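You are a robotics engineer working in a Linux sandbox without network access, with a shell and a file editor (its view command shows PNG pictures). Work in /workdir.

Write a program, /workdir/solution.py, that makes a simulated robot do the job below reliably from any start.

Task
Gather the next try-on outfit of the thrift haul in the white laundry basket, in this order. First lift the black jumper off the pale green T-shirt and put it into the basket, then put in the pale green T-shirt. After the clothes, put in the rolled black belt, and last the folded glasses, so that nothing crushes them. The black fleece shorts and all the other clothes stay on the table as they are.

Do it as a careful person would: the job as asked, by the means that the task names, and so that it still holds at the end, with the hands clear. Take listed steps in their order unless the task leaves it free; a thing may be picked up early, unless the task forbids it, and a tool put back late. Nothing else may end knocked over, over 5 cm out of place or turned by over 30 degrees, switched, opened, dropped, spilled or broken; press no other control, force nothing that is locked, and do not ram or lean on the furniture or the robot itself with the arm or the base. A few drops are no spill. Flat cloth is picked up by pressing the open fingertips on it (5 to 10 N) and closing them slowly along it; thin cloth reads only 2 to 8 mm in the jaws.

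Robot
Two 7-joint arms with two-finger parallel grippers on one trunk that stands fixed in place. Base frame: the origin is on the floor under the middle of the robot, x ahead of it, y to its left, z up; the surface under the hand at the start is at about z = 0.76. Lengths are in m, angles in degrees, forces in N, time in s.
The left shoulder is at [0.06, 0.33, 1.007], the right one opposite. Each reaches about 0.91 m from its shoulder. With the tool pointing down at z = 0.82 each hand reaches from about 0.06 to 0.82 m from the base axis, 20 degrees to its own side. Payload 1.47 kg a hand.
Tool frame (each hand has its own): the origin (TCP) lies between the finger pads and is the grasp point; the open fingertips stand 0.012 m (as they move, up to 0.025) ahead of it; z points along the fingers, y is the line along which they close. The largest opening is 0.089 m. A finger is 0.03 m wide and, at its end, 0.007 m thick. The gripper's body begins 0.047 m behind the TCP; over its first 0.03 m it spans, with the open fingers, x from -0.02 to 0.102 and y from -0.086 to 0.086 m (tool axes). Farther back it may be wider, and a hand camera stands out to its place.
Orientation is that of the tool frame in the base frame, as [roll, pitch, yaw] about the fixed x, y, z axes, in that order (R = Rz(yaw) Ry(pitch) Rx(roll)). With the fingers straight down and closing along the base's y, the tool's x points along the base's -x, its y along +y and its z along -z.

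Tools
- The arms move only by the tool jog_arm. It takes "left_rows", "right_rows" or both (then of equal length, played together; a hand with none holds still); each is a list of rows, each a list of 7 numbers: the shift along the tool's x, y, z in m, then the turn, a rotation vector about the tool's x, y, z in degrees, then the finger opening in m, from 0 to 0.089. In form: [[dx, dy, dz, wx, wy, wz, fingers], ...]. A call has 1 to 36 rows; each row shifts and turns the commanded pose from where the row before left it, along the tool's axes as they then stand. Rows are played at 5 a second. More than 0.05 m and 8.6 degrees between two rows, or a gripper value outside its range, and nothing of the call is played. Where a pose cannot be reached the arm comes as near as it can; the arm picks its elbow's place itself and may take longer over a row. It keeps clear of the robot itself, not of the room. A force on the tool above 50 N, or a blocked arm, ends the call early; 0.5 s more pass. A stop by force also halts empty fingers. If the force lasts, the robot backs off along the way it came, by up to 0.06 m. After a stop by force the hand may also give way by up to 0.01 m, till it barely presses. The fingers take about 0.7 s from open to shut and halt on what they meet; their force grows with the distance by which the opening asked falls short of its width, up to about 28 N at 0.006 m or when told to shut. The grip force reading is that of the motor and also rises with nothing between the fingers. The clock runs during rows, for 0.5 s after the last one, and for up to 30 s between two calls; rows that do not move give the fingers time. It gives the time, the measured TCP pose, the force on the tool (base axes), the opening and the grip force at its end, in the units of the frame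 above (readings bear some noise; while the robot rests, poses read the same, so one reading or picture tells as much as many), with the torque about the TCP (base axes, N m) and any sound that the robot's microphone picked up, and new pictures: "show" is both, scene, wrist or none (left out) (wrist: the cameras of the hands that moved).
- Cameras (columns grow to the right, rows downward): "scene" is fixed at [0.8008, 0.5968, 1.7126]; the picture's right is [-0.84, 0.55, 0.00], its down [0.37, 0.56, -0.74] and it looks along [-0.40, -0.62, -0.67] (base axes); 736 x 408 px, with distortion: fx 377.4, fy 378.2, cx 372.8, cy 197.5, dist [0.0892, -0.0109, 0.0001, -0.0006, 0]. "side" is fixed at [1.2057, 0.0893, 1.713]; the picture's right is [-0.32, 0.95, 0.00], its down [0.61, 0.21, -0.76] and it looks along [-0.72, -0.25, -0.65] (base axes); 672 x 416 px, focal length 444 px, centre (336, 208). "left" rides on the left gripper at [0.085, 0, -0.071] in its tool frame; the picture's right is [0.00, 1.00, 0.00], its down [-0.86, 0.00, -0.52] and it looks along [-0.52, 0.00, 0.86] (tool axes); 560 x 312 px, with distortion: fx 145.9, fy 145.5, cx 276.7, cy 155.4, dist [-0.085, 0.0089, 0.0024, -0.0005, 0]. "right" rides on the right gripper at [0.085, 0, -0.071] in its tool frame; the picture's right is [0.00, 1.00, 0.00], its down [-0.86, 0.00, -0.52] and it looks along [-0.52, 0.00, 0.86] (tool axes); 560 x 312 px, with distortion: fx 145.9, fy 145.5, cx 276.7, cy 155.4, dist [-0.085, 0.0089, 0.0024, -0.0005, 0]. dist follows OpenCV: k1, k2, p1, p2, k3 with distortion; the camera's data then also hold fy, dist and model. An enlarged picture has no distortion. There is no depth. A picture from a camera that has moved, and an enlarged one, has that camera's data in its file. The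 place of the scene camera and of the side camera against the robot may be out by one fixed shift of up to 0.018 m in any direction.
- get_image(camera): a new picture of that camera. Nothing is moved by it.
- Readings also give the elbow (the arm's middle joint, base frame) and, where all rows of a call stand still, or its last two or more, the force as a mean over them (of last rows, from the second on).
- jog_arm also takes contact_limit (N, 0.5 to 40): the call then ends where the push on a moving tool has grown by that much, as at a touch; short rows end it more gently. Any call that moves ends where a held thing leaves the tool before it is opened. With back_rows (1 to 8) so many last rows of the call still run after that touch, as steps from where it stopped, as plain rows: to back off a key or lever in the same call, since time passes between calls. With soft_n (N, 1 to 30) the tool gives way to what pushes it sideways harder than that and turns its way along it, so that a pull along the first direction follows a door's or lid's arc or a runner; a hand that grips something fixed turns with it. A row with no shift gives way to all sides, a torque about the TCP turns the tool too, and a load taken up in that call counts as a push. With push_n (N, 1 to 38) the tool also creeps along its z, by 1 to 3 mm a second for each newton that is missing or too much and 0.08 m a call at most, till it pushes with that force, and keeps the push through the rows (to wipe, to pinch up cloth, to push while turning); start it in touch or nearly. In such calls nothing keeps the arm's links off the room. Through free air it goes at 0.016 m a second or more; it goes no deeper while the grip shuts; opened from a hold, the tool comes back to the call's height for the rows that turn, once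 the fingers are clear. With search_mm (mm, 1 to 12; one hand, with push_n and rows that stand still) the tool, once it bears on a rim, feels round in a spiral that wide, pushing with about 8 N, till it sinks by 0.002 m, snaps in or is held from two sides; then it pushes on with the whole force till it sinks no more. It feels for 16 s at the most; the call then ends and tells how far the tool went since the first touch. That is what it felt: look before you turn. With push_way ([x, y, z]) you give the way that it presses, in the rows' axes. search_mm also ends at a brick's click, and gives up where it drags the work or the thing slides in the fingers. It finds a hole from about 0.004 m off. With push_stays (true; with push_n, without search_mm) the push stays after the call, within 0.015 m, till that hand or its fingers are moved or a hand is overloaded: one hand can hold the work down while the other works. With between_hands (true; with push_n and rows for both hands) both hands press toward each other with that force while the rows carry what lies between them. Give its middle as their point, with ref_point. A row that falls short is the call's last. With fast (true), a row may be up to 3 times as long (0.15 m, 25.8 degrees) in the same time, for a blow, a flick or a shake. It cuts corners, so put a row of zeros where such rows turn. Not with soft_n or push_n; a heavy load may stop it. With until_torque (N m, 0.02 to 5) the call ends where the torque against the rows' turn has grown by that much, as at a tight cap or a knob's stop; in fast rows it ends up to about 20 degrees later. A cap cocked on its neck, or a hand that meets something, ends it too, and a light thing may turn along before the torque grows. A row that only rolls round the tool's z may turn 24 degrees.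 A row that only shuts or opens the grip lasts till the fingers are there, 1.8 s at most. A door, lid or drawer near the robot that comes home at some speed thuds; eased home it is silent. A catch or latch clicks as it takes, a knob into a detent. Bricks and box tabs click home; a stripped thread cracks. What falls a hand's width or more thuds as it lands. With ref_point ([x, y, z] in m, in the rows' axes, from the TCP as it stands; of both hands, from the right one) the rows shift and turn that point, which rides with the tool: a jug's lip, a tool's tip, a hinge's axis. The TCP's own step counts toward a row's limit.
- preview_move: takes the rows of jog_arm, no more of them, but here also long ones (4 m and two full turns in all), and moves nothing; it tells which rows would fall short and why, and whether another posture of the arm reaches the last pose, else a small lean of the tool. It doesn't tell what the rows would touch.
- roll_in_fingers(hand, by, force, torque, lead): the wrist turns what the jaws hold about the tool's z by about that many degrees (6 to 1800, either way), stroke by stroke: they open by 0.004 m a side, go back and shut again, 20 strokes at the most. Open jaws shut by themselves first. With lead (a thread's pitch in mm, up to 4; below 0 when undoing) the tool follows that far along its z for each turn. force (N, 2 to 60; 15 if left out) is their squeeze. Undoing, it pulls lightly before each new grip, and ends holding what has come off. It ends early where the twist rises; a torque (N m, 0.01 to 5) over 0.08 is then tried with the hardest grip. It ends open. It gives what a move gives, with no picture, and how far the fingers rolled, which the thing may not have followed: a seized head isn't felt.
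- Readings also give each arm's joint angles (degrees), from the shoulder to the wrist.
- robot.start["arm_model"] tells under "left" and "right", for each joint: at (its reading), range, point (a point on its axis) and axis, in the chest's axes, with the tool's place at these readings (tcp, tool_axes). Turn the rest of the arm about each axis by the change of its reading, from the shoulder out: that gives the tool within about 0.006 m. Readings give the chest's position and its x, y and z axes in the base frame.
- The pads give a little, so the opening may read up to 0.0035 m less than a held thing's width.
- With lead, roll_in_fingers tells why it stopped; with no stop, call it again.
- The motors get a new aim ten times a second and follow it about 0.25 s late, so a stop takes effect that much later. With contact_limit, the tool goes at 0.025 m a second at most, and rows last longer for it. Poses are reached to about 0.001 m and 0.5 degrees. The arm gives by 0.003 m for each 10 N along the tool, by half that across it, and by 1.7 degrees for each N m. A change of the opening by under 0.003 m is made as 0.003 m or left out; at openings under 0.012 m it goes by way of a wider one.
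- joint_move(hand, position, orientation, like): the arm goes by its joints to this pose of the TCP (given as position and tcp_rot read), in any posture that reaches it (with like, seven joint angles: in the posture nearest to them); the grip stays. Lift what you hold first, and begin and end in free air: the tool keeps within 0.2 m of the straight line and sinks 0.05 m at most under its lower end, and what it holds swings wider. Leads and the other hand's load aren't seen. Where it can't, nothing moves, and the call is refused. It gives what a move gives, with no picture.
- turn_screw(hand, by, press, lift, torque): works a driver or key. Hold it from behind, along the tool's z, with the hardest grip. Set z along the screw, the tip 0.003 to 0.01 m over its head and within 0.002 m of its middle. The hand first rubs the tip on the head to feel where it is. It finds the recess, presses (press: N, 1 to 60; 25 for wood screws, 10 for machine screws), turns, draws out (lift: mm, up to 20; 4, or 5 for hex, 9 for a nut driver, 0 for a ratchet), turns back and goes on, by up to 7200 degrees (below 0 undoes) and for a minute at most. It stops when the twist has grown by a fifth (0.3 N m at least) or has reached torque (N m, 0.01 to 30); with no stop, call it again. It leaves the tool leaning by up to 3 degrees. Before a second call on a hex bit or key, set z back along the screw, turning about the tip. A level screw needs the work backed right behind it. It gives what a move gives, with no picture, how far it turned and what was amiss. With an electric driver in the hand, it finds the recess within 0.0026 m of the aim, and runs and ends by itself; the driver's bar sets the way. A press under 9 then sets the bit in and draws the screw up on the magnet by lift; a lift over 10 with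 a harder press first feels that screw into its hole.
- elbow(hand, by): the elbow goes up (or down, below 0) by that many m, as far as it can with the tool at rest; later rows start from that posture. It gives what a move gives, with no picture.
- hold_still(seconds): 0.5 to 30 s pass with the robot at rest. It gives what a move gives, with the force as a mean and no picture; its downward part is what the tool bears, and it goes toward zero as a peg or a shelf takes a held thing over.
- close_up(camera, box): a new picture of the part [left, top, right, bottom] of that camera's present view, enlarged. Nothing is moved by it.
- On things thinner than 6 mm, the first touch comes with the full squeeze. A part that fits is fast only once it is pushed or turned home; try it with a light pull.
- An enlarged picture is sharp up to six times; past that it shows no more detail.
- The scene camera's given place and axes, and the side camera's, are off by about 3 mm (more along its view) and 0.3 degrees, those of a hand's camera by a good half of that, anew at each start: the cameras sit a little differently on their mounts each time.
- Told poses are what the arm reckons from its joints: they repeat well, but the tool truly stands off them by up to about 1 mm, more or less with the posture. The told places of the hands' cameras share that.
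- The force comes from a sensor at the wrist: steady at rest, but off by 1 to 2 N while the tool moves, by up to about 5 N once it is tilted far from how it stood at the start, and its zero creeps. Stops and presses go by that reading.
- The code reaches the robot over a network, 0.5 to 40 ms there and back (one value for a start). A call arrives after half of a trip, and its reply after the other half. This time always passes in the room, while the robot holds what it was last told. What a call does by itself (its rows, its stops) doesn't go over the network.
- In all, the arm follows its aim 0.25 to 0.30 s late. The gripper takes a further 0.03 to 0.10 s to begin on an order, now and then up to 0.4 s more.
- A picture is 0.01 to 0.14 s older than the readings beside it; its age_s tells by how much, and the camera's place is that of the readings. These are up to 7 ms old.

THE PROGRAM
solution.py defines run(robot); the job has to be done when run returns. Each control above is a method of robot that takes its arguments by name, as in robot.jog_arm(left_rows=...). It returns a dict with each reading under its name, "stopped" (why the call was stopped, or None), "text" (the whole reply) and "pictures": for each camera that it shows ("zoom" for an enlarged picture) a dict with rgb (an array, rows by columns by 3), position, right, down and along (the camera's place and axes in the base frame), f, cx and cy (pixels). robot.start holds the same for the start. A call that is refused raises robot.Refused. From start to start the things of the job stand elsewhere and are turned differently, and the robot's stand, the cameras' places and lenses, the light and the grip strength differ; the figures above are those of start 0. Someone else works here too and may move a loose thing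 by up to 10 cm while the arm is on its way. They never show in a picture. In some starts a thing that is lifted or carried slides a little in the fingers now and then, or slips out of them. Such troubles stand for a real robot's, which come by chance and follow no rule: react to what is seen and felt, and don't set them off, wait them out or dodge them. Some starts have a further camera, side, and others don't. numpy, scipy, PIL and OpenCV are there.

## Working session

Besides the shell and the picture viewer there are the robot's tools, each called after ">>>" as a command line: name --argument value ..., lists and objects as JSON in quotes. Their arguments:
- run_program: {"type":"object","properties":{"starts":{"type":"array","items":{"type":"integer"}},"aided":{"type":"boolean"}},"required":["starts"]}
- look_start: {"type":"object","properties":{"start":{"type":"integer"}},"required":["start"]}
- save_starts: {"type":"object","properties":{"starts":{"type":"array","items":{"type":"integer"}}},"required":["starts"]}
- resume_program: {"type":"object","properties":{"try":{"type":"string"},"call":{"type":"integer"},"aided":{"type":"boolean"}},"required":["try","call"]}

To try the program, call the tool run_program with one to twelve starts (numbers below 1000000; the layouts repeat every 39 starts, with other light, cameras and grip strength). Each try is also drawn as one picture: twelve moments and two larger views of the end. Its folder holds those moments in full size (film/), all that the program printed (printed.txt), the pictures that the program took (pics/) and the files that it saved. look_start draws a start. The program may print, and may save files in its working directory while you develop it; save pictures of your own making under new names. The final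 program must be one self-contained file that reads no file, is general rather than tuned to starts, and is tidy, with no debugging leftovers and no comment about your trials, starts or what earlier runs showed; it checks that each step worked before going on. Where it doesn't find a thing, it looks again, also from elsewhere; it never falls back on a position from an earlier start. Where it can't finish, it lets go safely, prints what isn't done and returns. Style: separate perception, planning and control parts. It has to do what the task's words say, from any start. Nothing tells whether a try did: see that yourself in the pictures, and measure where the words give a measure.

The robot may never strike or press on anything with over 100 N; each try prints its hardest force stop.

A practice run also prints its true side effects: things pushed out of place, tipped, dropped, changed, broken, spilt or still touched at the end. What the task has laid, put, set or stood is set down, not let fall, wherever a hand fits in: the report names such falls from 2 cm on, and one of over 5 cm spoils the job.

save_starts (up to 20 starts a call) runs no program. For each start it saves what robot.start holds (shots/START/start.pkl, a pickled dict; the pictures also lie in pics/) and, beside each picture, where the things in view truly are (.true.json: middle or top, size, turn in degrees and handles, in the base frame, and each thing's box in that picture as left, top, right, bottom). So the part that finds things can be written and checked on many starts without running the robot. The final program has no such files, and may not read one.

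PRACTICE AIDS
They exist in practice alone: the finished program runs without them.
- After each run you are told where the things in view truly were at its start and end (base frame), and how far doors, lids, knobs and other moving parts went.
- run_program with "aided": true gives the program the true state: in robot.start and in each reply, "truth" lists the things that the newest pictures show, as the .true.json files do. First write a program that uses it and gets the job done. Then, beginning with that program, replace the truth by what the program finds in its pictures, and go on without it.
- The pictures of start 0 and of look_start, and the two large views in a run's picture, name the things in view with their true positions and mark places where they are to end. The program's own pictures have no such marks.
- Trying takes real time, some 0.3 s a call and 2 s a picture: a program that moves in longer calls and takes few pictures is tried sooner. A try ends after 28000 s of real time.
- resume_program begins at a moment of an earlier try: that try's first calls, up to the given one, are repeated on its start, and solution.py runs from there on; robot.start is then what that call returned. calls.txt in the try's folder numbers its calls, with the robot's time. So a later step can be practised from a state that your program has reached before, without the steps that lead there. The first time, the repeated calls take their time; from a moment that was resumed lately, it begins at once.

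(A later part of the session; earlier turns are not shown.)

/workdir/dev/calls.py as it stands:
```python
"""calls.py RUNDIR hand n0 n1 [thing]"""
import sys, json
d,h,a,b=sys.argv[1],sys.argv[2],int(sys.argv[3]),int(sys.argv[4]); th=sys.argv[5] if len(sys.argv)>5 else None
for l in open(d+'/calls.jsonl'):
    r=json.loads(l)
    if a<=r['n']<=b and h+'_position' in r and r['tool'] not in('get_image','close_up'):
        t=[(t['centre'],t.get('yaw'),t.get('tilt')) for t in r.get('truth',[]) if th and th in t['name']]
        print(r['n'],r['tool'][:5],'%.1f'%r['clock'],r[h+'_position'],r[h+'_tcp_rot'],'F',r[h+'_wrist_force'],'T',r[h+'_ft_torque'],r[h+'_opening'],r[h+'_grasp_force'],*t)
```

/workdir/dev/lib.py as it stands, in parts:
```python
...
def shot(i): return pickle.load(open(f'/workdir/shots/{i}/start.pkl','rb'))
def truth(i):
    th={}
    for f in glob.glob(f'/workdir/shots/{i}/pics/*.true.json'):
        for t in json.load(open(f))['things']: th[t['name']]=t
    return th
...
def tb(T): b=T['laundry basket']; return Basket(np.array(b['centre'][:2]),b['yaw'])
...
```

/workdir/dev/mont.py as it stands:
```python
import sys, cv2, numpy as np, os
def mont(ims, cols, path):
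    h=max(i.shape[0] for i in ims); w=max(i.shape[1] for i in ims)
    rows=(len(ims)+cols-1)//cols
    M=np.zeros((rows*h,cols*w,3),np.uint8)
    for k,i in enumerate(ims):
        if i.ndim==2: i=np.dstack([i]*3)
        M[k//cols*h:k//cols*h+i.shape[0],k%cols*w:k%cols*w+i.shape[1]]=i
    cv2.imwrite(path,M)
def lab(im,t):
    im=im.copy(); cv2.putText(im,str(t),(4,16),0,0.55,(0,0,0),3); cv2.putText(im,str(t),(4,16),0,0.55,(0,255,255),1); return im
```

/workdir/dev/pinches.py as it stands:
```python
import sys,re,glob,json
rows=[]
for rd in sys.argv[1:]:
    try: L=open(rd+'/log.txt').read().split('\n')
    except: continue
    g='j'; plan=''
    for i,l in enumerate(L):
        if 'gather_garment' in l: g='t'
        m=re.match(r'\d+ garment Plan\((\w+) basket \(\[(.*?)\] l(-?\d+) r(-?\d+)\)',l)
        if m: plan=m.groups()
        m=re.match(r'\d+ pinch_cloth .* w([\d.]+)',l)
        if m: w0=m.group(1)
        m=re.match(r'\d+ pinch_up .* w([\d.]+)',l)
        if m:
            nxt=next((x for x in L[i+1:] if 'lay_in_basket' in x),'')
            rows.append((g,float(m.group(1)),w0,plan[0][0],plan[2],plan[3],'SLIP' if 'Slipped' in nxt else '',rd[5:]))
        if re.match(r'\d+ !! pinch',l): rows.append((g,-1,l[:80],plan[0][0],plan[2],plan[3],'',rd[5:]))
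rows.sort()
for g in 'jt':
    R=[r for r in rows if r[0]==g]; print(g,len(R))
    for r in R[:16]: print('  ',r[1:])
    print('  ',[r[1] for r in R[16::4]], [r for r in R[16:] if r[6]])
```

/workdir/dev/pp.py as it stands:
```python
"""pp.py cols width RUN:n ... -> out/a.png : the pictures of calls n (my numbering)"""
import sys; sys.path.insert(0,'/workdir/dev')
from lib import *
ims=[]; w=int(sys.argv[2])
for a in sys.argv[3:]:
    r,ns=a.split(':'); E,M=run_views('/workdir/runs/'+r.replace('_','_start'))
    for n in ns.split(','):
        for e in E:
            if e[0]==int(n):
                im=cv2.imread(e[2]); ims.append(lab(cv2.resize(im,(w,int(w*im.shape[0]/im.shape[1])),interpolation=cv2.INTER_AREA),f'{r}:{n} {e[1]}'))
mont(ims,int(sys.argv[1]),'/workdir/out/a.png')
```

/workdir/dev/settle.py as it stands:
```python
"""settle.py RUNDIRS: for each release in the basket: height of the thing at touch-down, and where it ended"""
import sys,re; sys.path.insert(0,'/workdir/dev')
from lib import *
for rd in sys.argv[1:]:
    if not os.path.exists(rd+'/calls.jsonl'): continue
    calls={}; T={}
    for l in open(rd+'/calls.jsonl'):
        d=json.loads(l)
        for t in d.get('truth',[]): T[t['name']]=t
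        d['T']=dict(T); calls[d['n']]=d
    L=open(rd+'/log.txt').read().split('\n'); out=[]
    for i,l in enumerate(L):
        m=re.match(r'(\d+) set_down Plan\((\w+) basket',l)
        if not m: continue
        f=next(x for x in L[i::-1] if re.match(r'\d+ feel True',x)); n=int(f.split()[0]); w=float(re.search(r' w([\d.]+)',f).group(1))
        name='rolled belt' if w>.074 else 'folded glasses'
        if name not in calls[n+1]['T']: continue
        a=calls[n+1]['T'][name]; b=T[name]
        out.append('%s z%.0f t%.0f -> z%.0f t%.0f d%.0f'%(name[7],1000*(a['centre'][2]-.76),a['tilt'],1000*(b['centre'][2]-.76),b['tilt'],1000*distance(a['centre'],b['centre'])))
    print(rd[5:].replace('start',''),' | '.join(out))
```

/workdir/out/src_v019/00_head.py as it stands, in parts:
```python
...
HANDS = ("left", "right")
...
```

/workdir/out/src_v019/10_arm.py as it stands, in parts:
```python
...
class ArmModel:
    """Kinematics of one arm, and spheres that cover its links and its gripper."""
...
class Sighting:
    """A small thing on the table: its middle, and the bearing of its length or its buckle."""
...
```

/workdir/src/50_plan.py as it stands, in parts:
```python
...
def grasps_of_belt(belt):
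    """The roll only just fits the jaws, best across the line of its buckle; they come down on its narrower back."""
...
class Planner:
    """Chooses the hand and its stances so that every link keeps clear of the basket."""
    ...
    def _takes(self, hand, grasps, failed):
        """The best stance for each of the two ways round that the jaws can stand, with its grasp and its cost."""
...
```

>>> run_program --starts '[0,3,7,16,20,25,34,26]' --aided true

```text
start 0: the program ran to its end; ended at 244 s after 203 calls; force stops 0; side effects: belt is still touched; picture: runs/020_start0/film.png
truly, at the start (base frame, m): black jumper middle [0.657, 0.122, 0.787], its own corners (two of the hem, then the upper outer ends) [[0.67, 0.183, 0.787], [0.651, 0.198, 0.788], [0.475, 0.215, 0.775], [0.867, 0.196, 0.767]], the middle of its top edge [0.676, 0.229, 0.789], 37% lying open; laundry basket middle [0.44, -0.367, 0.895], turned 105.0 degrees; pale green T-shirt middle [0.609, 0.18, 0.769], its own corners (two of the hem, then the upper outer ends) [[0.762, 0.118, 0.762], [0.766, 0.123, 0.763], [0.708, 0.113, 0.764], [0.705, 0.111, 0.766]], the middle of its top edge [0.725, 0.322, 0.781], 33% lying open; rolled belt middle [0.33, 0.101, 0.779], turned 90.0 degrees; folded glasses middle [0.373, 0.366, 0.781], turned 166.0 degrees
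truly, at the end (base frame, m): black jumper middle [0.418, -0.289, 0.804], its own corners (two of the hem, then the upper outer ends) [[0.462, -0.265, 0.812], [0.445, -0.269, 0.815], [0.413, -0.14, 0.803], [0.578, -0.351, 0.784]], the middle of its top edge [0.478, -0.26, 0.798], 21% lying open; laundry basket middle [0.44, -0.367, 0.895], turned 105.0 degrees; pale green T-shirt middle [0.479, -0.241, 0.852], its own corners (two of the hem, then the upper outer ends) [[0.423, -0.211, 0.828], [0.432, -0.258, 0.848], [0.573, -0.328, 0.785], [0.415, -0.266, 0.858]], the middle of its top edge [0.503, -0.362, 0.869], 20% lying open; rolled belt middle [0.251, 0.536, 1.321], turned 17.0 degrees; folded glasses middle [0.373, 0.366, 0.781], turned 166.0 degrees
Not in the basket: rolled belt, folded glasses.

start 3: the program ran to its end; ended at 354 s after 214 calls; force stops 0; side effects: none; picture: runs/020_start3/film.png
truly, at the start (base frame, m): black jumper middle [0.657, 0.122, 0.787], its own corners (two of the hem, then the upper outer ends) [[0.67, 0.183, 0.787], [0.651, 0.198, 0.788], [0.475, 0.215, 0.775], [0.867, 0.196, 0.767]], the middle of its top edge [0.676, 0.229, 0.789], 37% lying open; laundry basket middle [0.494, -0.391, 0.895], turned -11.0 degrees; pale green T-shirt middle [0.609, 0.18, 0.769], its own corners (two of the hem, then the upper outer ends) [[0.762, 0.118, 0.762], [0.766, 0.123, 0.763], [0.708, 0.113, 0.764], [0.705, 0.111, 0.766]], the middle of its top edge [0.725, 0.322, 0.781], 33% lying open; rolled belt middle [0.36, -0.021, 0.779], turned -106.0 degrees; folded glasses middle [0.485, 0.394, 0.781], turned -53.0 degrees
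truly, at the end (base frame, m): black jumper middle [0.403, -0.393, 0.8], its own corners (two of the hem, then the upper outer ends) [[0.5, -0.479, 0.771], [0.401, -0.33, 0.767], [0.291, -0.296, 0.766], [0.486, -0.348, 0.783]], the middle of its top edge [0.389, -0.281, 0.778], 20% lying open; laundry basket middle [0.494, -0.391, 0.895], turned -11.0 degrees; pale green T-shirt middle [0.406, -0.325, 0.845], its own corners (two of the hem, then the upper outer ends) [[0.288, -0.311, 0.766], [0.429, -0.271, 0.795], [0.484, -0.324, 0.766], [0.395, -0.426, 0.87]], the middle of its top edge [0.54, -0.36, 0.823], 27% lying open; rolled belt middle [0.57, -0.461, 0.784], turned -152.0 degrees; folded glasses middle [0.642, -0.366, 0.785], turned -64.0 degrees
All four things are in the basket.

start 7: the program ran to its end; ended at 251 s after 204 calls; force stops 0; side effects: belt is still touched; picture: runs/020_start7/film.png
truly, at the start (base frame, m): black jumper middle [0.607, 0.122, 0.787], its own corners (two of the hem, then the upper outer ends) [[0.62, 0.183, 0.787], [0.601, 0.198, 0.788], [0.425, 0.215, 0.775], [0.817, 0.195, 0.767]], the middle of its top edge [0.626, 0.229, 0.789], 37% lying open; laundry basket middle [0.448, -0.303, 0.895], turned 176.0 degrees; pale green T-shirt middle [0.559, 0.18, 0.769], its own corners (two of the hem, then the upper outer ends) [[0.712, 0.118, 0.762], [0.716, 0.122, 0.763], [0.658, 0.113, 0.764], [0.655, 0.11, 0.766]], the middle of its top edge [0.675, 0.322, 0.781], 33% lying open; rolled belt middle [0.286, 0.115, 0.779], turned 11.0 degrees; folded glasses middle [0.342, 0.384, 0.781], turned -65.0 degrees
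truly, at the end (base frame, m): black jumper middle [0.348, -0.306, 0.804], its own corners (two of the hem, then the upper outer ends) [[0.409, -0.302, 0.805], [0.387, -0.288, 0.809], [0.379, -0.186, 0.773], [0.45, -0.325, 0.768]], the middle of its top edge [0.405, -0.302, 0.792], 20% lying open; laundry basket middle [0.448, -0.303, 0.895], turned 176.0 degrees; pale green T-shirt middle [0.407, -0.27, 0.858], its own corners (two of the hem, then the upper outer ends) [[0.335, -0.257, 0.86], [0.408, -0.261, 0.787], [0.34, -0.384, 0.875], [0.361, -0.302, 0.866]], the middle of its top edge [0.451, -0.39, 0.882], 23% lying open; rolled belt middle [0.257, 0.546, 1.322], turned 37.0 degrees; folded glasses middle [0.342, 0.384, 0.781], turned -65.0 degrees
Not in the basket: rolled belt, folded glasses.

start 16: the program ran to its end; ended at 397 s after 250 calls; force stops 0; side effects: none; picture: runs/020_start16/film.png
truly, at the start (base frame, m): black jumper middle [0.607, 0.122, 0.787], its own corners (two of the hem, then the upper outer ends) [[0.62, 0.183, 0.787], [0.601, 0.198, 0.788], [0.425, 0.215, 0.775], [0.817, 0.195, 0.767]], the middle of its top edge [0.626, 0.229, 0.789], 37% lying open; laundry basket middle [0.378, -0.413, 0.895], turned -83.0 degrees; pale green T-shirt middle [0.559, 0.18, 0.769], its own corners (two of the hem, then the upper outer ends) [[0.712, 0.118, 0.762], [0.716, 0.122, 0.763], [0.658, 0.113, 0.764], [0.655, 0.11, 0.766]], the middle of its top edge [0.675, 0.322, 0.781], 33% lying open; rolled belt middle [0.279, -0.009, 0.779], turned 46.0 degrees; folded glasses middle [0.278, 0.266, 0.781], turned -92.0 degrees
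truly, at the end (base frame, m): black jumper middle [0.37, -0.445, 0.801], its own corners (two of the hem, then the upper outer ends) [[0.414, -0.584, 0.767], [0.341, -0.389, 0.792], [0.322, -0.323, 0.766], [0.413, -0.39, 0.766]], the middle of its top edge [0.399, -0.349, 0.767], 23% lying open; laundry basket middle [0.378, -0.413, 0.895], turned -83.0 degrees; pale green T-shirt middle [0.394, -0.422, 0.861], its own corners (two of the hem, then the upper outer ends) [[0.302, -0.351, 0.85], [0.457, -0.39, 0.823], [0.391, -0.562, 0.808], [0.355, -0.525, 0.834]], the middle of its top edge [0.53, -0.463, 0.829], 24% lying open; rolled belt middle [0.404, -0.26, 0.783], turned 49.0 degrees; folded glasses middle [0.395, -0.278, 0.821], turned 150.0 degrees
All four things are in the basket.

start 20: the program ran to its end; ended at 287 s after 176 calls; force stops 0; side effects: none; picture: runs/020_start20/film.png
truly, at the start (base frame, m): black jumper middle [0.607, 0.172, 0.787], its own corners (two of the hem, then the upper outer ends) [[0.62, 0.233, 0.787], [0.601, 0.248, 0.788], [0.425, 0.265, 0.775], [0.817, 0.245, 0.767]], the middle of its top edge [0.626, 0.279, 0.789], 37% lying open; laundry basket middle [0.45, -0.281, 0.895], turned -7.0 degrees; pale green T-shirt middle [0.559, 0.23, 0.769], its own corners (two of the hem, then the upper outer ends) [[0.712, 0.168, 0.762], [0.716, 0.172, 0.763], [0.658, 0.163, 0.764], [0.655, 0.16, 0.766]], the middle of its top edge [0.675, 0.372, 0.781], 33% lying open; rolled belt middle [0.258, 0.123, 0.779], turned 33.0 degrees; folded glasses middle [0.309, 0.281, 0.781], turned 67.0 degrees
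truly, at the end (base frame, m): black jumper middle [0.368, -0.29, 0.8], its own corners (two of the hem, then the upper outer ends) [[0.397, -0.393, 0.767], [0.292, -0.305, 0.772], [0.355, -0.129, 0.8], [0.464, -0.326, 0.796]], the middle of its top edge [0.446, -0.207, 0.791], 21% lying open; laundry basket middle [0.45, -0.281, 0.895], turned -7.0 degrees; pale green T-shirt middle [0.358, -0.238, 0.874], its own corners (two of the hem, then the upper outer ends) [[0.373, -0.227, 0.85], [0.392, -0.322, 0.869], [0.444, -0.315, 0.883], [0.3, -0.287, 0.878]], the middle of its top edge [0.408, -0.263, 0.884], 21% lying open; rolled belt middle [0.522, -0.266, 0.783], turned -110.0 degrees; folded glasses middle [0.578, -0.336, 0.785], turned 38.0 degrees
All four things are in the basket.

start 25: the program ran to its end; ended at 238 s after 146 calls; force stops 0; side effects: none; picture: runs/020_start25/film.png
truly, at the start (base frame, m): black jumper middle [0.607, 0.172, 0.787], its own corners (two of the hem, then the upper outer ends) [[0.62, 0.233, 0.787], [0.601, 0.248, 0.788], [0.425, 0.265, 0.775], [0.817, 0.245, 0.767]], the middle of its top edge [0.626, 0.279, 0.789], 37% lying open; laundry basket middle [0.523, -0.283, 0.895], turned -175.0 degrees; pale green T-shirt middle [0.559, 0.23, 0.769], its own corners (two of the hem, then the upper outer ends) [[0.712, 0.168, 0.762], [0.716, 0.172, 0.763], [0.658, 0.163, 0.764], [0.655, 0.16, 0.766]], the middle of its top edge [0.675, 0.372, 0.781], 33% lying open; rolled belt middle [0.245, 0.185, 0.779], turned 1.0 degrees; folded glasses middle [0.241, 0.345, 0.781], turned -86.0 degrees
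truly, at the end (base frame, m): black jumper middle [0.439, -0.303, 0.8], its own corners (two of the hem, then the upper outer ends) [[0.479, -0.258, 0.767], [0.45, -0.231, 0.767], [0.386, -0.17, 0.787], [0.567, -0.283, 0.767]], the middle of its top edge [0.478, -0.219, 0.767], 23% lying open; laundry basket middle [0.523, -0.283, 0.895], turned -175.0 degrees; pale green T-shirt middle [0.468, -0.252, 0.852], its own corners (two of the hem, then the upper outer ends) [[0.393, -0.28, 0.859], [0.496, -0.212, 0.765], [0.411, -0.339, 0.868], [0.4, -0.292, 0.868]], the middle of its top edge [0.531, -0.345, 0.895], 21% lying open; rolled belt middle [0.628, -0.33, 0.783], turned -138.0 degrees; folded glasses middle [0.639, -0.231, 0.785], turned 150.0 degrees
All four things are in the basket.

start 34: the program ran to its end; ended at 354 s after 225 calls; force stops 0; side effects: none; picture: runs/020_start34/film.png
truly, at the start (base frame, m): black jumper middle [0.607, 0.222, 0.787], its own corners (two of the hem, then the upper outer ends) [[0.62, 0.283, 0.787], [0.601, 0.298, 0.788], [0.425, 0.315, 0.775], [0.817, 0.296, 0.767]], the middle of its top edge [0.626, 0.329, 0.789], 37% lying open; laundry basket middle [0.508, -0.266, 0.895], turned -179.0 degrees; pale green T-shirt middle [0.559, 0.28, 0.769], its own corners (two of the hem, then the upper outer ends) [[0.712, 0.218, 0.762], [0.716, 0.223, 0.763], [0.658, 0.213, 0.764], [0.655, 0.211, 0.766]], the middle of its top edge [0.675, 0.422, 0.781], 33% lying open; rolled belt middle [0.311, 0.197, 0.779], turned 97.0 degrees; folded glasses middle [0.31, 0.448, 0.781], turned 130.0 degrees
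truly, at the end (base frame, m): black jumper middle [0.4, -0.274, 0.805], its own corners (two of the hem, then the upper outer ends) [[0.459, -0.241, 0.817], [0.435, -0.237, 0.809], [0.398, -0.182, 0.789], [0.491, -0.258, 0.787]], the middle of its top edge [0.468, -0.233, 0.787], 20% lying open; laundry basket middle [0.508, -0.266, 0.895], turned -179.0 degrees; pale green T-shirt middle [0.441, -0.208, 0.855], its own corners (two of the hem, then the upper outer ends) [[0.396, -0.208, 0.818], [0.391, -0.249, 0.846], [0.422, -0.27, 0.855], [0.398, -0.309, 0.878]], the middle of its top edge [0.483, -0.365, 0.826], 21% lying open; rolled belt middle [0.55, -0.32, 0.783], turned -136.0 degrees; folded glasses middle [0.647, -0.228, 0.785], turned -50.0 degrees
All four things are in the basket.

start 26: the program ran to its end; ended at 349 s after 223 calls; force stops 0; side effects: none; picture: runs/020_start26/film.png
truly, at the start (base frame, m): black jumper middle [0.757, 0.022, 0.787], its own corners (two of the hem, then the upper outer ends) [[0.77, 0.083, 0.787], [0.751, 0.099, 0.788], [0.575, 0.115, 0.775], [0.967, 0.096, 0.767]], the middle of its top edge [0.776, 0.129, 0.789], 37% lying open; laundry basket middle [0.632, -0.579, 0.895], turned -98.0 degrees; pale green T-shirt middle [0.709, 0.081, 0.769], its own corners (two of the hem, then the upper outer ends) [[0.862, 0.018, 0.762], [0.866, 0.023, 0.763], [0.808, 0.013, 0.764], [0.805, 0.011, 0.766]], the middle of its top edge [0.825, 0.222, 0.781], 33% lying open; rolled belt middle [0.418, -0.054, 0.779], turned -4.0 degrees; folded glasses middle [0.412, 0.174, 0.781], turned 44.0 degrees
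truly, at the end (base frame, m): black jumper middle [0.612, -0.672, 0.806], its own corners (two of the hem, then the upper outer ends) [[0.663, -0.796, 0.772], [0.587, -0.585, 0.777], [0.535, -0.538, 0.822], [0.71, -0.653, 0.766]], the middle of its top edge [0.644, -0.54, 0.779], 23% lying open; laundry basket middle [0.632, -0.579, 0.895], turned -98.0 degrees; pale green T-shirt middle [0.681, -0.625, 0.855], its own corners (two of the hem, then the upper outer ends) [[0.564, -0.596, 0.867], [0.681, -0.618, 0.8], [0.668, -0.786, 0.864], [0.667, -0.642, 0.865]], the middle of its top edge [0.752, -0.688, 0.875], 21% lying open; rolled belt middle [0.655, -0.465, 0.783], turned -131.0 degrees; folded glasses middle [0.684, -0.453, 0.821], turned -50.0 degrees
All four things are in the basket.
```

```bash
cd /workdir && for s in 0 3 7 16 20 25 34 26; do echo == $s; awk '/gather_garment True pale/{f=1} f' runs/020_start$s/log.txt | grep -E "TIPPED|EXPERIMENT|tip trouble|!!|EDGE|STOPPED|gather_item|grip |set_down" | cut -c1-170 | head -22; done; python3 dev/pinches.py runs/020_* | cut -c1-100 | head -12;  python3 dev/settle.py runs/020_*
```

```text
== 0
79 STOPPED stopped in row 4 (left hand): the held thing left the tool; the commanded pose is now the measured one
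82 grip  l [0.328, 0.086, 0.782] w0.0857 F2.8 t139
92 TIPPED 0.05 T([0.473, 0.032, 1.197] -46.0 tilt 15)
163 EXPERIMENT OVER
203 gather_item False rolled belt
== 3
80 grip  l [0.364, -0.006, 0.781] w0.0861 F3.0 t144
90 TIPPED 0.08 T([0.546, -0.161, 0.779] -55.0 tilt 1)
99 EXPERIMENT OVER
143 grip  r [0.547, -0.043, 0.781] w0.0857 F0.4 t232
158 set_down Plan(right basket ([0.545, -0.039, 0.781] l0 r87)->([0.589, -0.452, 0.788] l0 r140) c2.0) T([0.57, -0.461, 0.784] -152.0 tilt 2)
158 gather_item True rolled belt
175 grip  l [0.484, 0.396, 0.79] w0.0456 F3.2 t285
183 set_down Plan(left relay ([0.483, 0.396, 0.789] l0 r-63)->([0.44, 0.04, 0.789] l0 r82) c4.1) T([0.44, 0.047, 0.781] 45.0 tilt 0)
199 grip  r [0.439, 0.045, 0.789] w0.0399 F2.7 t322
214 set_down Plan(right basket ([0.439, 0.045, 0.789] l0 r1)->([0.636, -0.369, 0.796] l0 r60) c0.6) T([0.642, -0.366, 0.785] -64.0 tilt 0)
214 gather_item True folded glasses
== 7
76 STOPPED stopped in row 4 (left hand): the held thing left the tool; the commanded pose is now the measured one
79 grip  l [0.271, 0.114, 0.781] w0.0864 F0.0 t140
89 TIPPED 0.05 T([0.464, 0.006, 1.202] -29.0 tilt 20)
162 EXPERIMENT OVER
204 gather_item False rolled belt
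== 16
80 grip  l [0.27, -0.021, 0.781] w0.0860 F0.0 t138
90 TIPPED 0.03 T([0.445, -0.032, 0.819] 46.0 tilt 90)
90 EXPERIMENT OVER
101 find_belts [S([0.441, -0.034] 46 s-0.00 EDGE)] T([0.445, -0.032, 0.819] 46.0 tilt 90)
105 find_belts [S([0.44, -0.037] 48 s-0.00 EDGE)] T([0.445, -0.032, 0.819] 46.0 tilt 90)
107 !! home_in Moved the rolled belt is not under the hand
115 find_belts [S([0.441, -0.035] 44 s-0.00 EDGE)] T([0.445, -0.032, 0.819] 46.0 tilt 90)
119 find_belts [S([0.441, -0.038] 48 s-0.00 EDGE)] T([0.445, -0.032, 0.819] 46.0 tilt 90)
121 !! home_in Moved the rolled belt is not under the hand
129 find_belts [S([0.442, -0.035] 44 s-0.00 EDGE)] T([0.445, -0.032, 0.819] 46.0 tilt 90)
134 find_belts [S([0.44, -0.036] 48 s-0.00 EDGE)] T([0.445, -0.032, 0.819] 46.0 tilt 90)
136 find_belts [S([0.438, -0.033] 50 s-0.00 EDGE)] T([0.445, -0.032, 0.819] 46.0 tilt 90)
160 grip  l [0.421, 0.014, 0.781] w0.0857 F0.1 t248
169 set_down Plan(left relay ([0.421, 0.01, 0.781] l0 r130)->([0.44, 0.16, 0.789] l0 r76) c9.1) T([0.451, 0.174, 0.779] 52.0 tilt 179)
188 grip  r [0.441, 0.163, 0.781] w0.0860 F0.3 t289
203 set_down Plan(right basket ([0.439, 0.16, 0.781] l0 r-2)->([0.391, -0.273, 0.788] l0 r-40) c1.4) T([0.403, -0.26, 0.783] 49.0 tilt 179)
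203 gather_item True rolled belt
217 !! home_in Moved the folded glasses lies otherwise than planned
236 grip  r [0.284, 0.178, 0.79] w0.0464 F3.0 t369
250 set_down Plan(right basket ([0.284, 0.179, 0.789] l0 r-22)->([0.391, -0.273, 0.796] l0 r40) c1.5) T([0.395, -0.278, 0.821] 150.0 tilt 1)
250 gather_item True folded glasses
== 20
74 !! pick_up Trouble a finger came down on the thing
74 tip trouble a finger came down on the thing
89 !! pick_up Trouble a finger came down on the thing
89 tip trouble a finger came down on the thing
104 !! pick_up Trouble a finger came down on the thing
104 tip trouble a finger came down on the thing
106 EXPERIMENT OVER
130 grip  r [0.248, 0.113, 0.78] w0.0863 F0.1 t192
145 set_down Plan(right basket ([0.243, 0.11, 0.781] l0 r35)->([0.529, -0.247, 0.788] l0 r120) c1.5) T([0.522, -0.266, 0.783] -110.0 tilt 1)
145 gather_item True rolled belt
162 grip  r [0.309, 0.277, 0.791] w0.0456 F3.1 t254
176 set_down Plan(right basket ([0.309, 0.277, 0.789] l0 r1)->([0.578, -0.343, 0.796] l0 r-40) c0.2) T([0.578, -0.336, 0.785] 38.0 tilt 0)
176 gather_item True folded glasses
== 25
74 EXPERIMENT OVER
98 grip  r [0.23, 0.185, 0.782] w0.0857 F0.4 t148
114 set_down Plan(right basket ([0.226, 0.185, 0.781] l0 r72)->([0.646, -0.314, 0.788] l0 r140) c0.8) T([0.628, -0.33, 0.783] -138.0 tilt 1)
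114 gather_item True rolled belt
131 grip  r [0.238, 0.342, 0.79] w0.0456 F3.8 t205
146 set_down Plan(right basket ([0.238, 0.341, 0.789] l0 r-18)->([0.638, -0.225, 0.796] l0 r40) c0.5) T([0.639, -0.231, 0.785] 150.0 tilt 0)
146 gather_item True folded glasses
== 34
79 grip  l [0.311, 0.178, 0.782] w0.0880 F0.4 t134
89 TIPPED 0.03 T([0.486, -0.034, 0.779] -163.0 tilt 1)
98 EXPERIMENT OVER
115 !! home_in Moved the rolled belt lies otherwise than planned
156 grip  r [0.525, 0.14, 0.781] w0.0865 F0.0 t233
171 set_down Plan(right basket ([0.529, 0.142, 0.781] l0 r19)->([0.566, -0.305, 0.788] l0 r-40) c0.7) T([0.55, -0.32, 0.783] -136.0 tilt 1)
171 gather_item True rolled belt
186 grip  l [0.307, 0.453, 0.791] w0.0451 F4.2 t285
194 set_down Plan(left relay ([0.306, 0.452, 0.789] l0 r-79)->([0.34, 0.16, 0.789] l0 r-88) c4.2) T([0.333, 0.158, 0.781] 61.0 tilt 0)
210 grip  r [0.329, 0.157, 0.791] w0.0451 F4.3 t321
225 set_down Plan(right basket ([0.329, 0.157, 0.789] l0 r1)->([0.639, -0.228, 0.796] l0 r60) c0.0) T([0.647, -0.228, 0.785] -50.0 tilt 0)
225 gather_item True folded glasses
== 26
74 !! home_in Moved the rolled belt lies otherwise than planned
74 tip trouble the rolled belt lies otherwise than planned
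93 grip  l [0.444, 0.022, 0.781] w0.0860 F0.1 t148
102 TIPPED 0.2 T([0.632, -0.171, 0.779] -69.0 tilt 1)
120 grip  l [0.626, -0.156, 0.781] w0.0868 F0.2 t184
129 TIPPED 0.08 T([0.581, -0.224, 0.779] -33.0 tilt 1)
129 EXPERIMENT OVER
170 STOPPED stopped in row 4 (right hand): the held thing left the tool; the commanded pose is now the measured one
173 grip  r [0.565, -0.086, 0.781] w0.0855 F0.4 t263
189 set_down Plan(right basket ([0.561, -0.084, 0.781] l0 r52)->([0.673, -0.447, 0.788] l0 r120) c1.0) T([0.655, -0.465, 0.783] -131.0 tilt 1)
189 gather_item True rolled belt
208 grip  r [0.405, 0.165, 0.79] w0.0400 F2.5 t318
223 set_down Plan(right basket ([0.406, 0.164, 0.789] l0 r11)->([0.673, -0.447, 0.796] l0 r40) c0.9) T([0.684, -0.453, 0.821] -50.0 tilt 1)
223 gather_item True folded glasses
j 8
   (0.0097, '0.0107', 'l', '0', '-0', '', '020_start20')
   (0.0155, '0.0164', 'r', '5', '44', '', '020_start26')
   (0.0181, '0.0225', 'r', '0', '53', '', '020_start3')
   (0.0191, '0.0252', 'r', '0', '55', '', '020_start16')
   (0.022, '0.0253', 'l', '0', '-4', '', '020_start34')
   (0.0221, '0.0235', 'l', '0', '7', '', '020_start0')
   (0.0221, '0.0245', 'l', '0', '-0', '', '020_start25')
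   (0.0227, '0.0240', 'l', '0', '8', '', '020_start7')
   [] []
t 8
   (0.004, '0.0040', 'l', '0', '74', '', '020_start20')
020_0 
020_16 b z23 t179 -> z23 t179 d1 | g z64 t10 -> z61 t1 d4
020_20 b z23 t1 -> z23 t1 d0 | g z30 t19 -> z25 t0 d9
020_25 b z23 t1 -> z23 t1 d0 | g z30 t18 -> z25 t0 d8
020_26 b z23 t1 -> z23 t1 d0 | g z67 t19 -> z61 t1 d8
020_3 b z25 t2 -> z24 t2 d1 | g z31 t19 -> z25 t0 d8
020_34 b z23 t1 -> z23 t1 d0 | g z30 t19 -> z25 t0 d9
020_7 
```

```bash
cd /workdir && sed -n '/^6[0-9] /,/^76 /p' runs/020_start20/log.txt | cut -c1-170 | head -16; python3 dev/calls.py runs/020_start20 left 68 75 belt | cut -c1-200; sed -n '/^101 /,/^145 /p' runs/020_start16/log.txt | cut -c1-170 | grep -v place; python3 dev/pp.py 3 560 020_16:105,107,121,136 020_20:70,72
```

```text
60 place B([0.45, -0.283] 173.3) 
61 cloth_in_basket [0.024 []] 
61 gather_garment True pale green T-shirt
63 place B([0.45, -0.282] 173.3) 
66 find_belts [S([0.249, 0.109] 32 s0.74)] T([0.258, 0.123, 0.779] 33.0 tilt 1)
66 free_places arr173 
70 find_belts [S([0.247, 0.113] 32 s0.75)] T([0.258, 0.123, 0.779] 33.0 tilt 1)
72 find_belts [S([0.249, 0.115] 34 s0.69)] T([0.258, 0.123, 0.779] 33.0 tilt 1)
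72 home_in  l [0.212, 0.091, 0.834] w0.0888 F-0.4 t120
74 feel True l [0.213, 0.092, 0.808] w0.0888 F1.0 t123
74 !! pick_up Trouble a finger came down on the thing
74 tip trouble a finger came down on the thing
75 set_jaws  l [0.213, 0.092, 0.808] w0.0888 F0.9 t124
76 let_go  l [0.212, 0.094, 1.14] w0.0888 F-0.2 t126
68 jog_a 118.8 [0.2131, 0.0875, 0.9303] [-179.6, -0.2, 24.4] F [0.0, 0.0, 0.0] T [0.0, 0.01, 0.01] 0.0888 0.0 ([0.258, 0.123, 0.779], 33.0, 1)
71 jog_a 120.2 [0.2118, 0.091, 0.8343] [179.8, 0.1, 23.9] F [-0.1, 0.1, -0.4] T [-0.01, -0.01, 0.02] 0.0888 0.1 ([0.258, 0.123, 0.779], 33.0, 1)
73 jog_a 121.1 [0.2137, 0.0926, 0.8347] [179.7, 0.1, 24.5] F [-0.1, -0.2, -0.3] T [0.02, -0.02, 0.01] 0.0888 0.0 ([0.258, 0.123, 0.779], 33.0, 1)
74 jog_a 123.1 [0.2129, 0.0925, 0.8076] [-179.6, 0.0, 24.0] F [-0.3, 0.2, 1.0] T [0.1, 0.01, 0.02] 0.0888 0.3 ([0.258, 0.123, 0.779], 33.0, 1)
75 jog_a 124.1 [0.2129, 0.0924, 0.8077] [-179.7, 0.0, 24.0] F [-0.4, 0.4, 0.9] T [0.07, 0.01, 0.01] 0.0888 0.3 ([0.258, 0.123, 0.779], 33.0, 1)
101 find_belts [S([0.441, -0.034] 46 s-0.00 EDGE)] T([0.445, -0.032, 0.819] 46.0 tilt 90)
101 small_thing Plan(left basket ([0.441, -0.034, 0.83] l0 r102)->([0.332, -0.28, 0.837] l0 r120) c4.7) 
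105 find_belts [S([0.44, -0.037] 48 s-0.00 EDGE)] T([0.445, -0.032, 0.819] 46.0 tilt 90)
107 find_belts [] T([0.445, -0.032, 0.819] 46.0 tilt 90)
107 !! home_in Moved the rolled belt is not under the hand
108 set_jaws  l [0.44, -0.037, 0.88] w0.0889 F0.0 t178
109 let_go  l [0.439, -0.037, 1.139] w0.0889 F-0.4 t180
115 find_belts [S([0.441, -0.035] 44 s-0.00 EDGE)] T([0.445, -0.032, 0.819] 46.0 tilt 90)
115 small_thing Plan(left basket ([0.441, -0.035, 0.83] l0 r100)->([0.332, -0.28, 0.837] l0 r120) c6.9) 
119 find_belts [S([0.441, -0.038] 48 s-0.00 EDGE)] T([0.445, -0.032, 0.819] 46.0 tilt 90)
121 find_belts [] T([0.445, -0.032, 0.819] 46.0 tilt 90)
121 !! home_in Moved the rolled belt is not under the hand
122 set_jaws  l [0.441, -0.038, 0.88] w0.0889 F0.1 t192
123 let_go  l [0.441, -0.037, 1.139] w0.0889 F-0.4 t194
129 find_belts [S([0.442, -0.035] 44 s-0.00 EDGE)] T([0.445, -0.032, 0.819] 46.0 tilt 90)
129 small_thing Plan(right drag ([0.438, -0.015, 0.868] l0 r-45)->([0.416, 0.1, 0.868] l0 r-45) c7.5) 
134 find_belts [S([0.44, -0.036] 48 s-0.00 EDGE)] T([0.445, -0.032, 0.819] 46.0 tilt 90)
136 find_belts [S([0.438, -0.033] 50 s-0.00 EDGE)] T([0.445, -0.032, 0.819] 46.0 tilt 90)
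136 home_in  r [0.436, -0.017, 0.879] w0.0889 F0.1 t206
137 set_jaws  r [0.436, -0.016, 0.88] w0.0205 F1.1 t208
138 feel True r [0.436, -0.016, 0.88] w0.0202 F0.8 t209
139 draw  r [0.416, 0.1, 0.841] w0.0202 F0.1 t214
141 set_jaws  r [0.416, 0.099, 0.891] w0.0889 F-0.1 t217
142 let_go  r [0.414, 0.102, 1.14] w0.0889 F-0.6 t219
142 drag  r [0.414, 0.102, 1.14] w0.0889 F-0.6 t219
```

View /workdir/out/a.png

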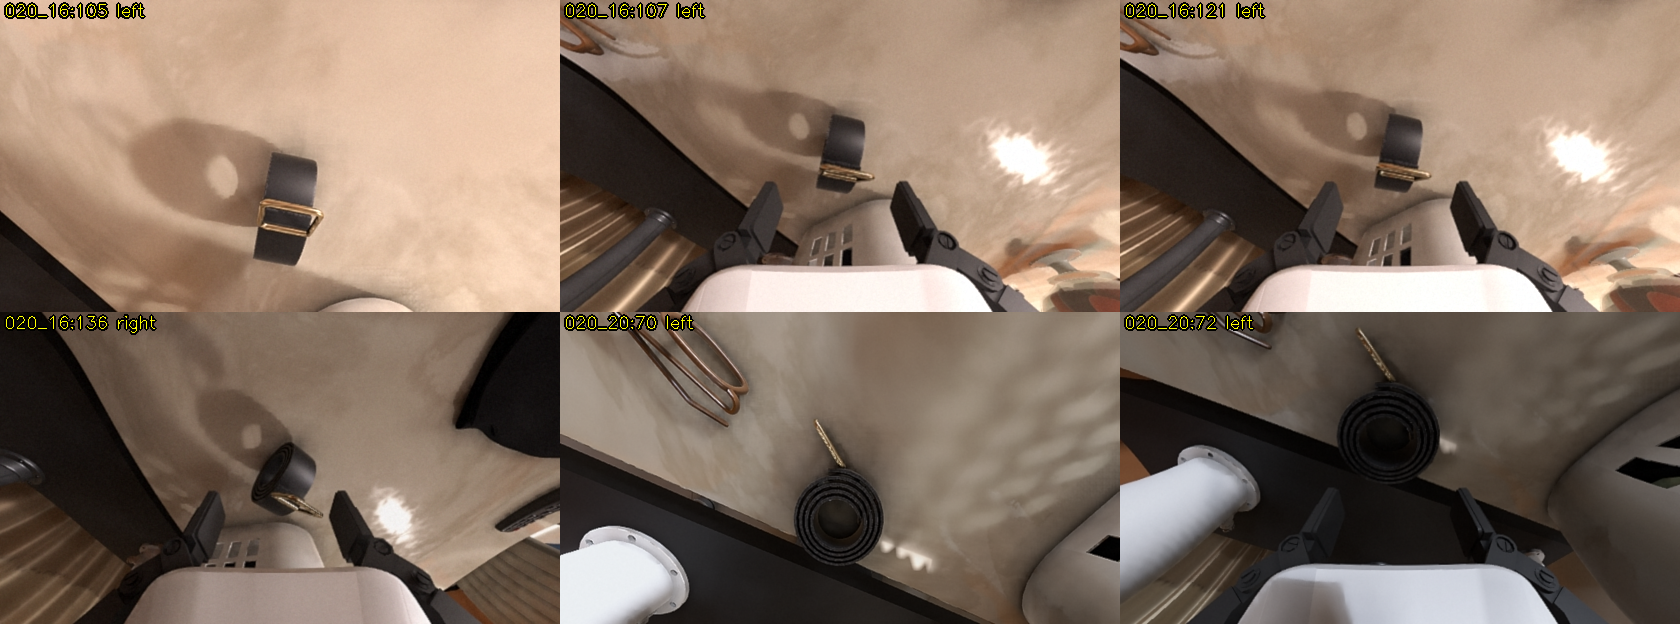

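```bash
cd /workdir && python3 - <<'E'
import json,sys
sys.path.insert(0,'/workdir/dev')
from lib import *
for l in open('runs/020_start20/calls.jsonl'):
    r=json.loads(l)
    if (66<=r['n']<=74 or 83<=r['n']<=89) and 'left_position' in r and r['tool'] not in('get_image','close_up'): print(r['n'],r['tool'],r['left_position'],r['left_tcp_rot'],r['left_joint angles'],r['stopped'])
s=shot(20); M={h:ArmModel(h,s) for h in HANDS}; P=Planner(M,tb(truth(20)))
for t,g,c in P._takes('left',grasps_of_belt(Sighting(np.array([.249,.109]),32.)),()): print(t,g.closing,g.lead_in,c)
print(M['left'].range)
E
sed -n '/^8[0-9] /p' runs/020_start20/log.txt | cut -c1-150;  sed -n '/^12[0-9] /p' runs/020_start20/log.txt | cut -c1-150
```

```text
67 joint_move [0.2466, 0.1069, 1.1398] [179.9, 0.1, 31.9] [46.9, -33.9, 2.0, 118.8, 1.2, 95.0, 80.6] None
68 jog_arm [0.2131, 0.0875, 0.9303] [-179.6, -0.2, 24.4] [50.1, -35.1, 7.2, 154.1, 4.5, 61.2, 78.3] None
71 jog_arm [0.2118, 0.091, 0.8343] [179.8, 0.1, 23.9] [51.0, -24.2, 7.3, 164.5, 5.0, 39.4, 77.7] None
73 jog_arm [0.2137, 0.0926, 0.8347] [179.7, 0.1, 24.5] [50.7, -24.4, 7.1, 164.6, 4.9, 39.4, 77.8] None
74 jog_arm [0.2129, 0.0925, 0.8076] [-179.6, 0.0, 24.0] [50.1, -18.3, 8.1, 165.6, 4.6, 33.0, 78.0] stopped in row 8 (left hand): the force on the tool changed by as much as was asked; the commanded pose now lies on the row's line, as far along as the tool got
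83 jog_arm [0.214, 0.0875, 0.9303] [-179.8, 0.0, 24.5] [50.3, -35.1, 6.7, 154.2, 4.4, 61.0, 78.2] None
86 jog_arm [0.2118, 0.0911, 0.8343] [-179.8, 0.1, 24.0] [51.1, -23.9, 7.2, 164.2, 4.7, 39.8, 78.1] None
88 jog_arm [0.214, 0.0917, 0.8347] [-180.0, 0.1, 24.1] [50.9, -23.8, 7.0, 164.1, 4.6, 39.7, 77.8] None
89 jog_arm [0.2131, 0.0914, 0.8082] [179.6, -0.4, 24.5] [50.3, -18.8, 8.3, 166.1, 4.4, 32.2, 78.9] stopped in row 8 (left hand): the force on the tool changed by as much as was asked; the commanded pose now lies on the row's line, as far along as the tool got
Stance(point=array([0.24645586, 0.10741024, 0.781     ]), lean=0.0, roll=np.float64(-98.00736082187584)) 122.0 [-0.03307388 -0.02066685  0.        ] 0.24013606938173404
Stance(point=array([0.24645586, 0.10741024, 0.781     ]), lean=0.0, roll=np.float64(81.9926391781242)) 122.0 [-0.03307388 -0.02066685  0.        ] 0.16806982198485165
[[-175.  175.]
 [-116.  118.]
 [-175.  175.]
 [  -3.  181.]
 [-175.  175.]
 [ -95.  178.]
 [-175.  175.]]
81 find_belts [S([0.25, 0.109] 32 s0.73)] T([0.258, 0.123, 0.779] 33.0 tilt 1)
81 free_places arr173 
85 find_belts [S([0.247, 0.113] 32 s0.76)] T([0.258, 0.123, 0.779] 33.0 tilt 1)
87 find_belts [S([0.249, 0.114] 34 s0.69)] T([0.258, 0.123, 0.779] 33.0 tilt 1)
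87 home_in  l [0.212, 0.091, 0.834] w0.0888 F-0.3 t136
89 feel True l [0.213, 0.091, 0.808] w0.0888 F0.7 t138
89 !! pick_up Trouble a finger came down on the thing
89 tip trouble a finger came down on the thing
122 find_belts [S([0.246, 0.111] 32 s0.75)] T([0.259, 0.122, 0.779] 33.0 tilt 1)
124 find_belts [S([0.246, 0.112] 32 s0.74)] T([0.259, 0.122, 0.779] 33.0 tilt 1)
124 home_in  r [0.21, 0.089, 0.836] w0.0888 F0.4 t181
126 feel False r [0.211, 0.09, 0.781] w0.0888 F0.0 t184
127 set_jaws  r [0.21, 0.089, 0.781] w0.0619 F1.6 t187
128 set_jaws  r [0.21, 0.089, 0.781] w0.0888 F0.3 t188
```

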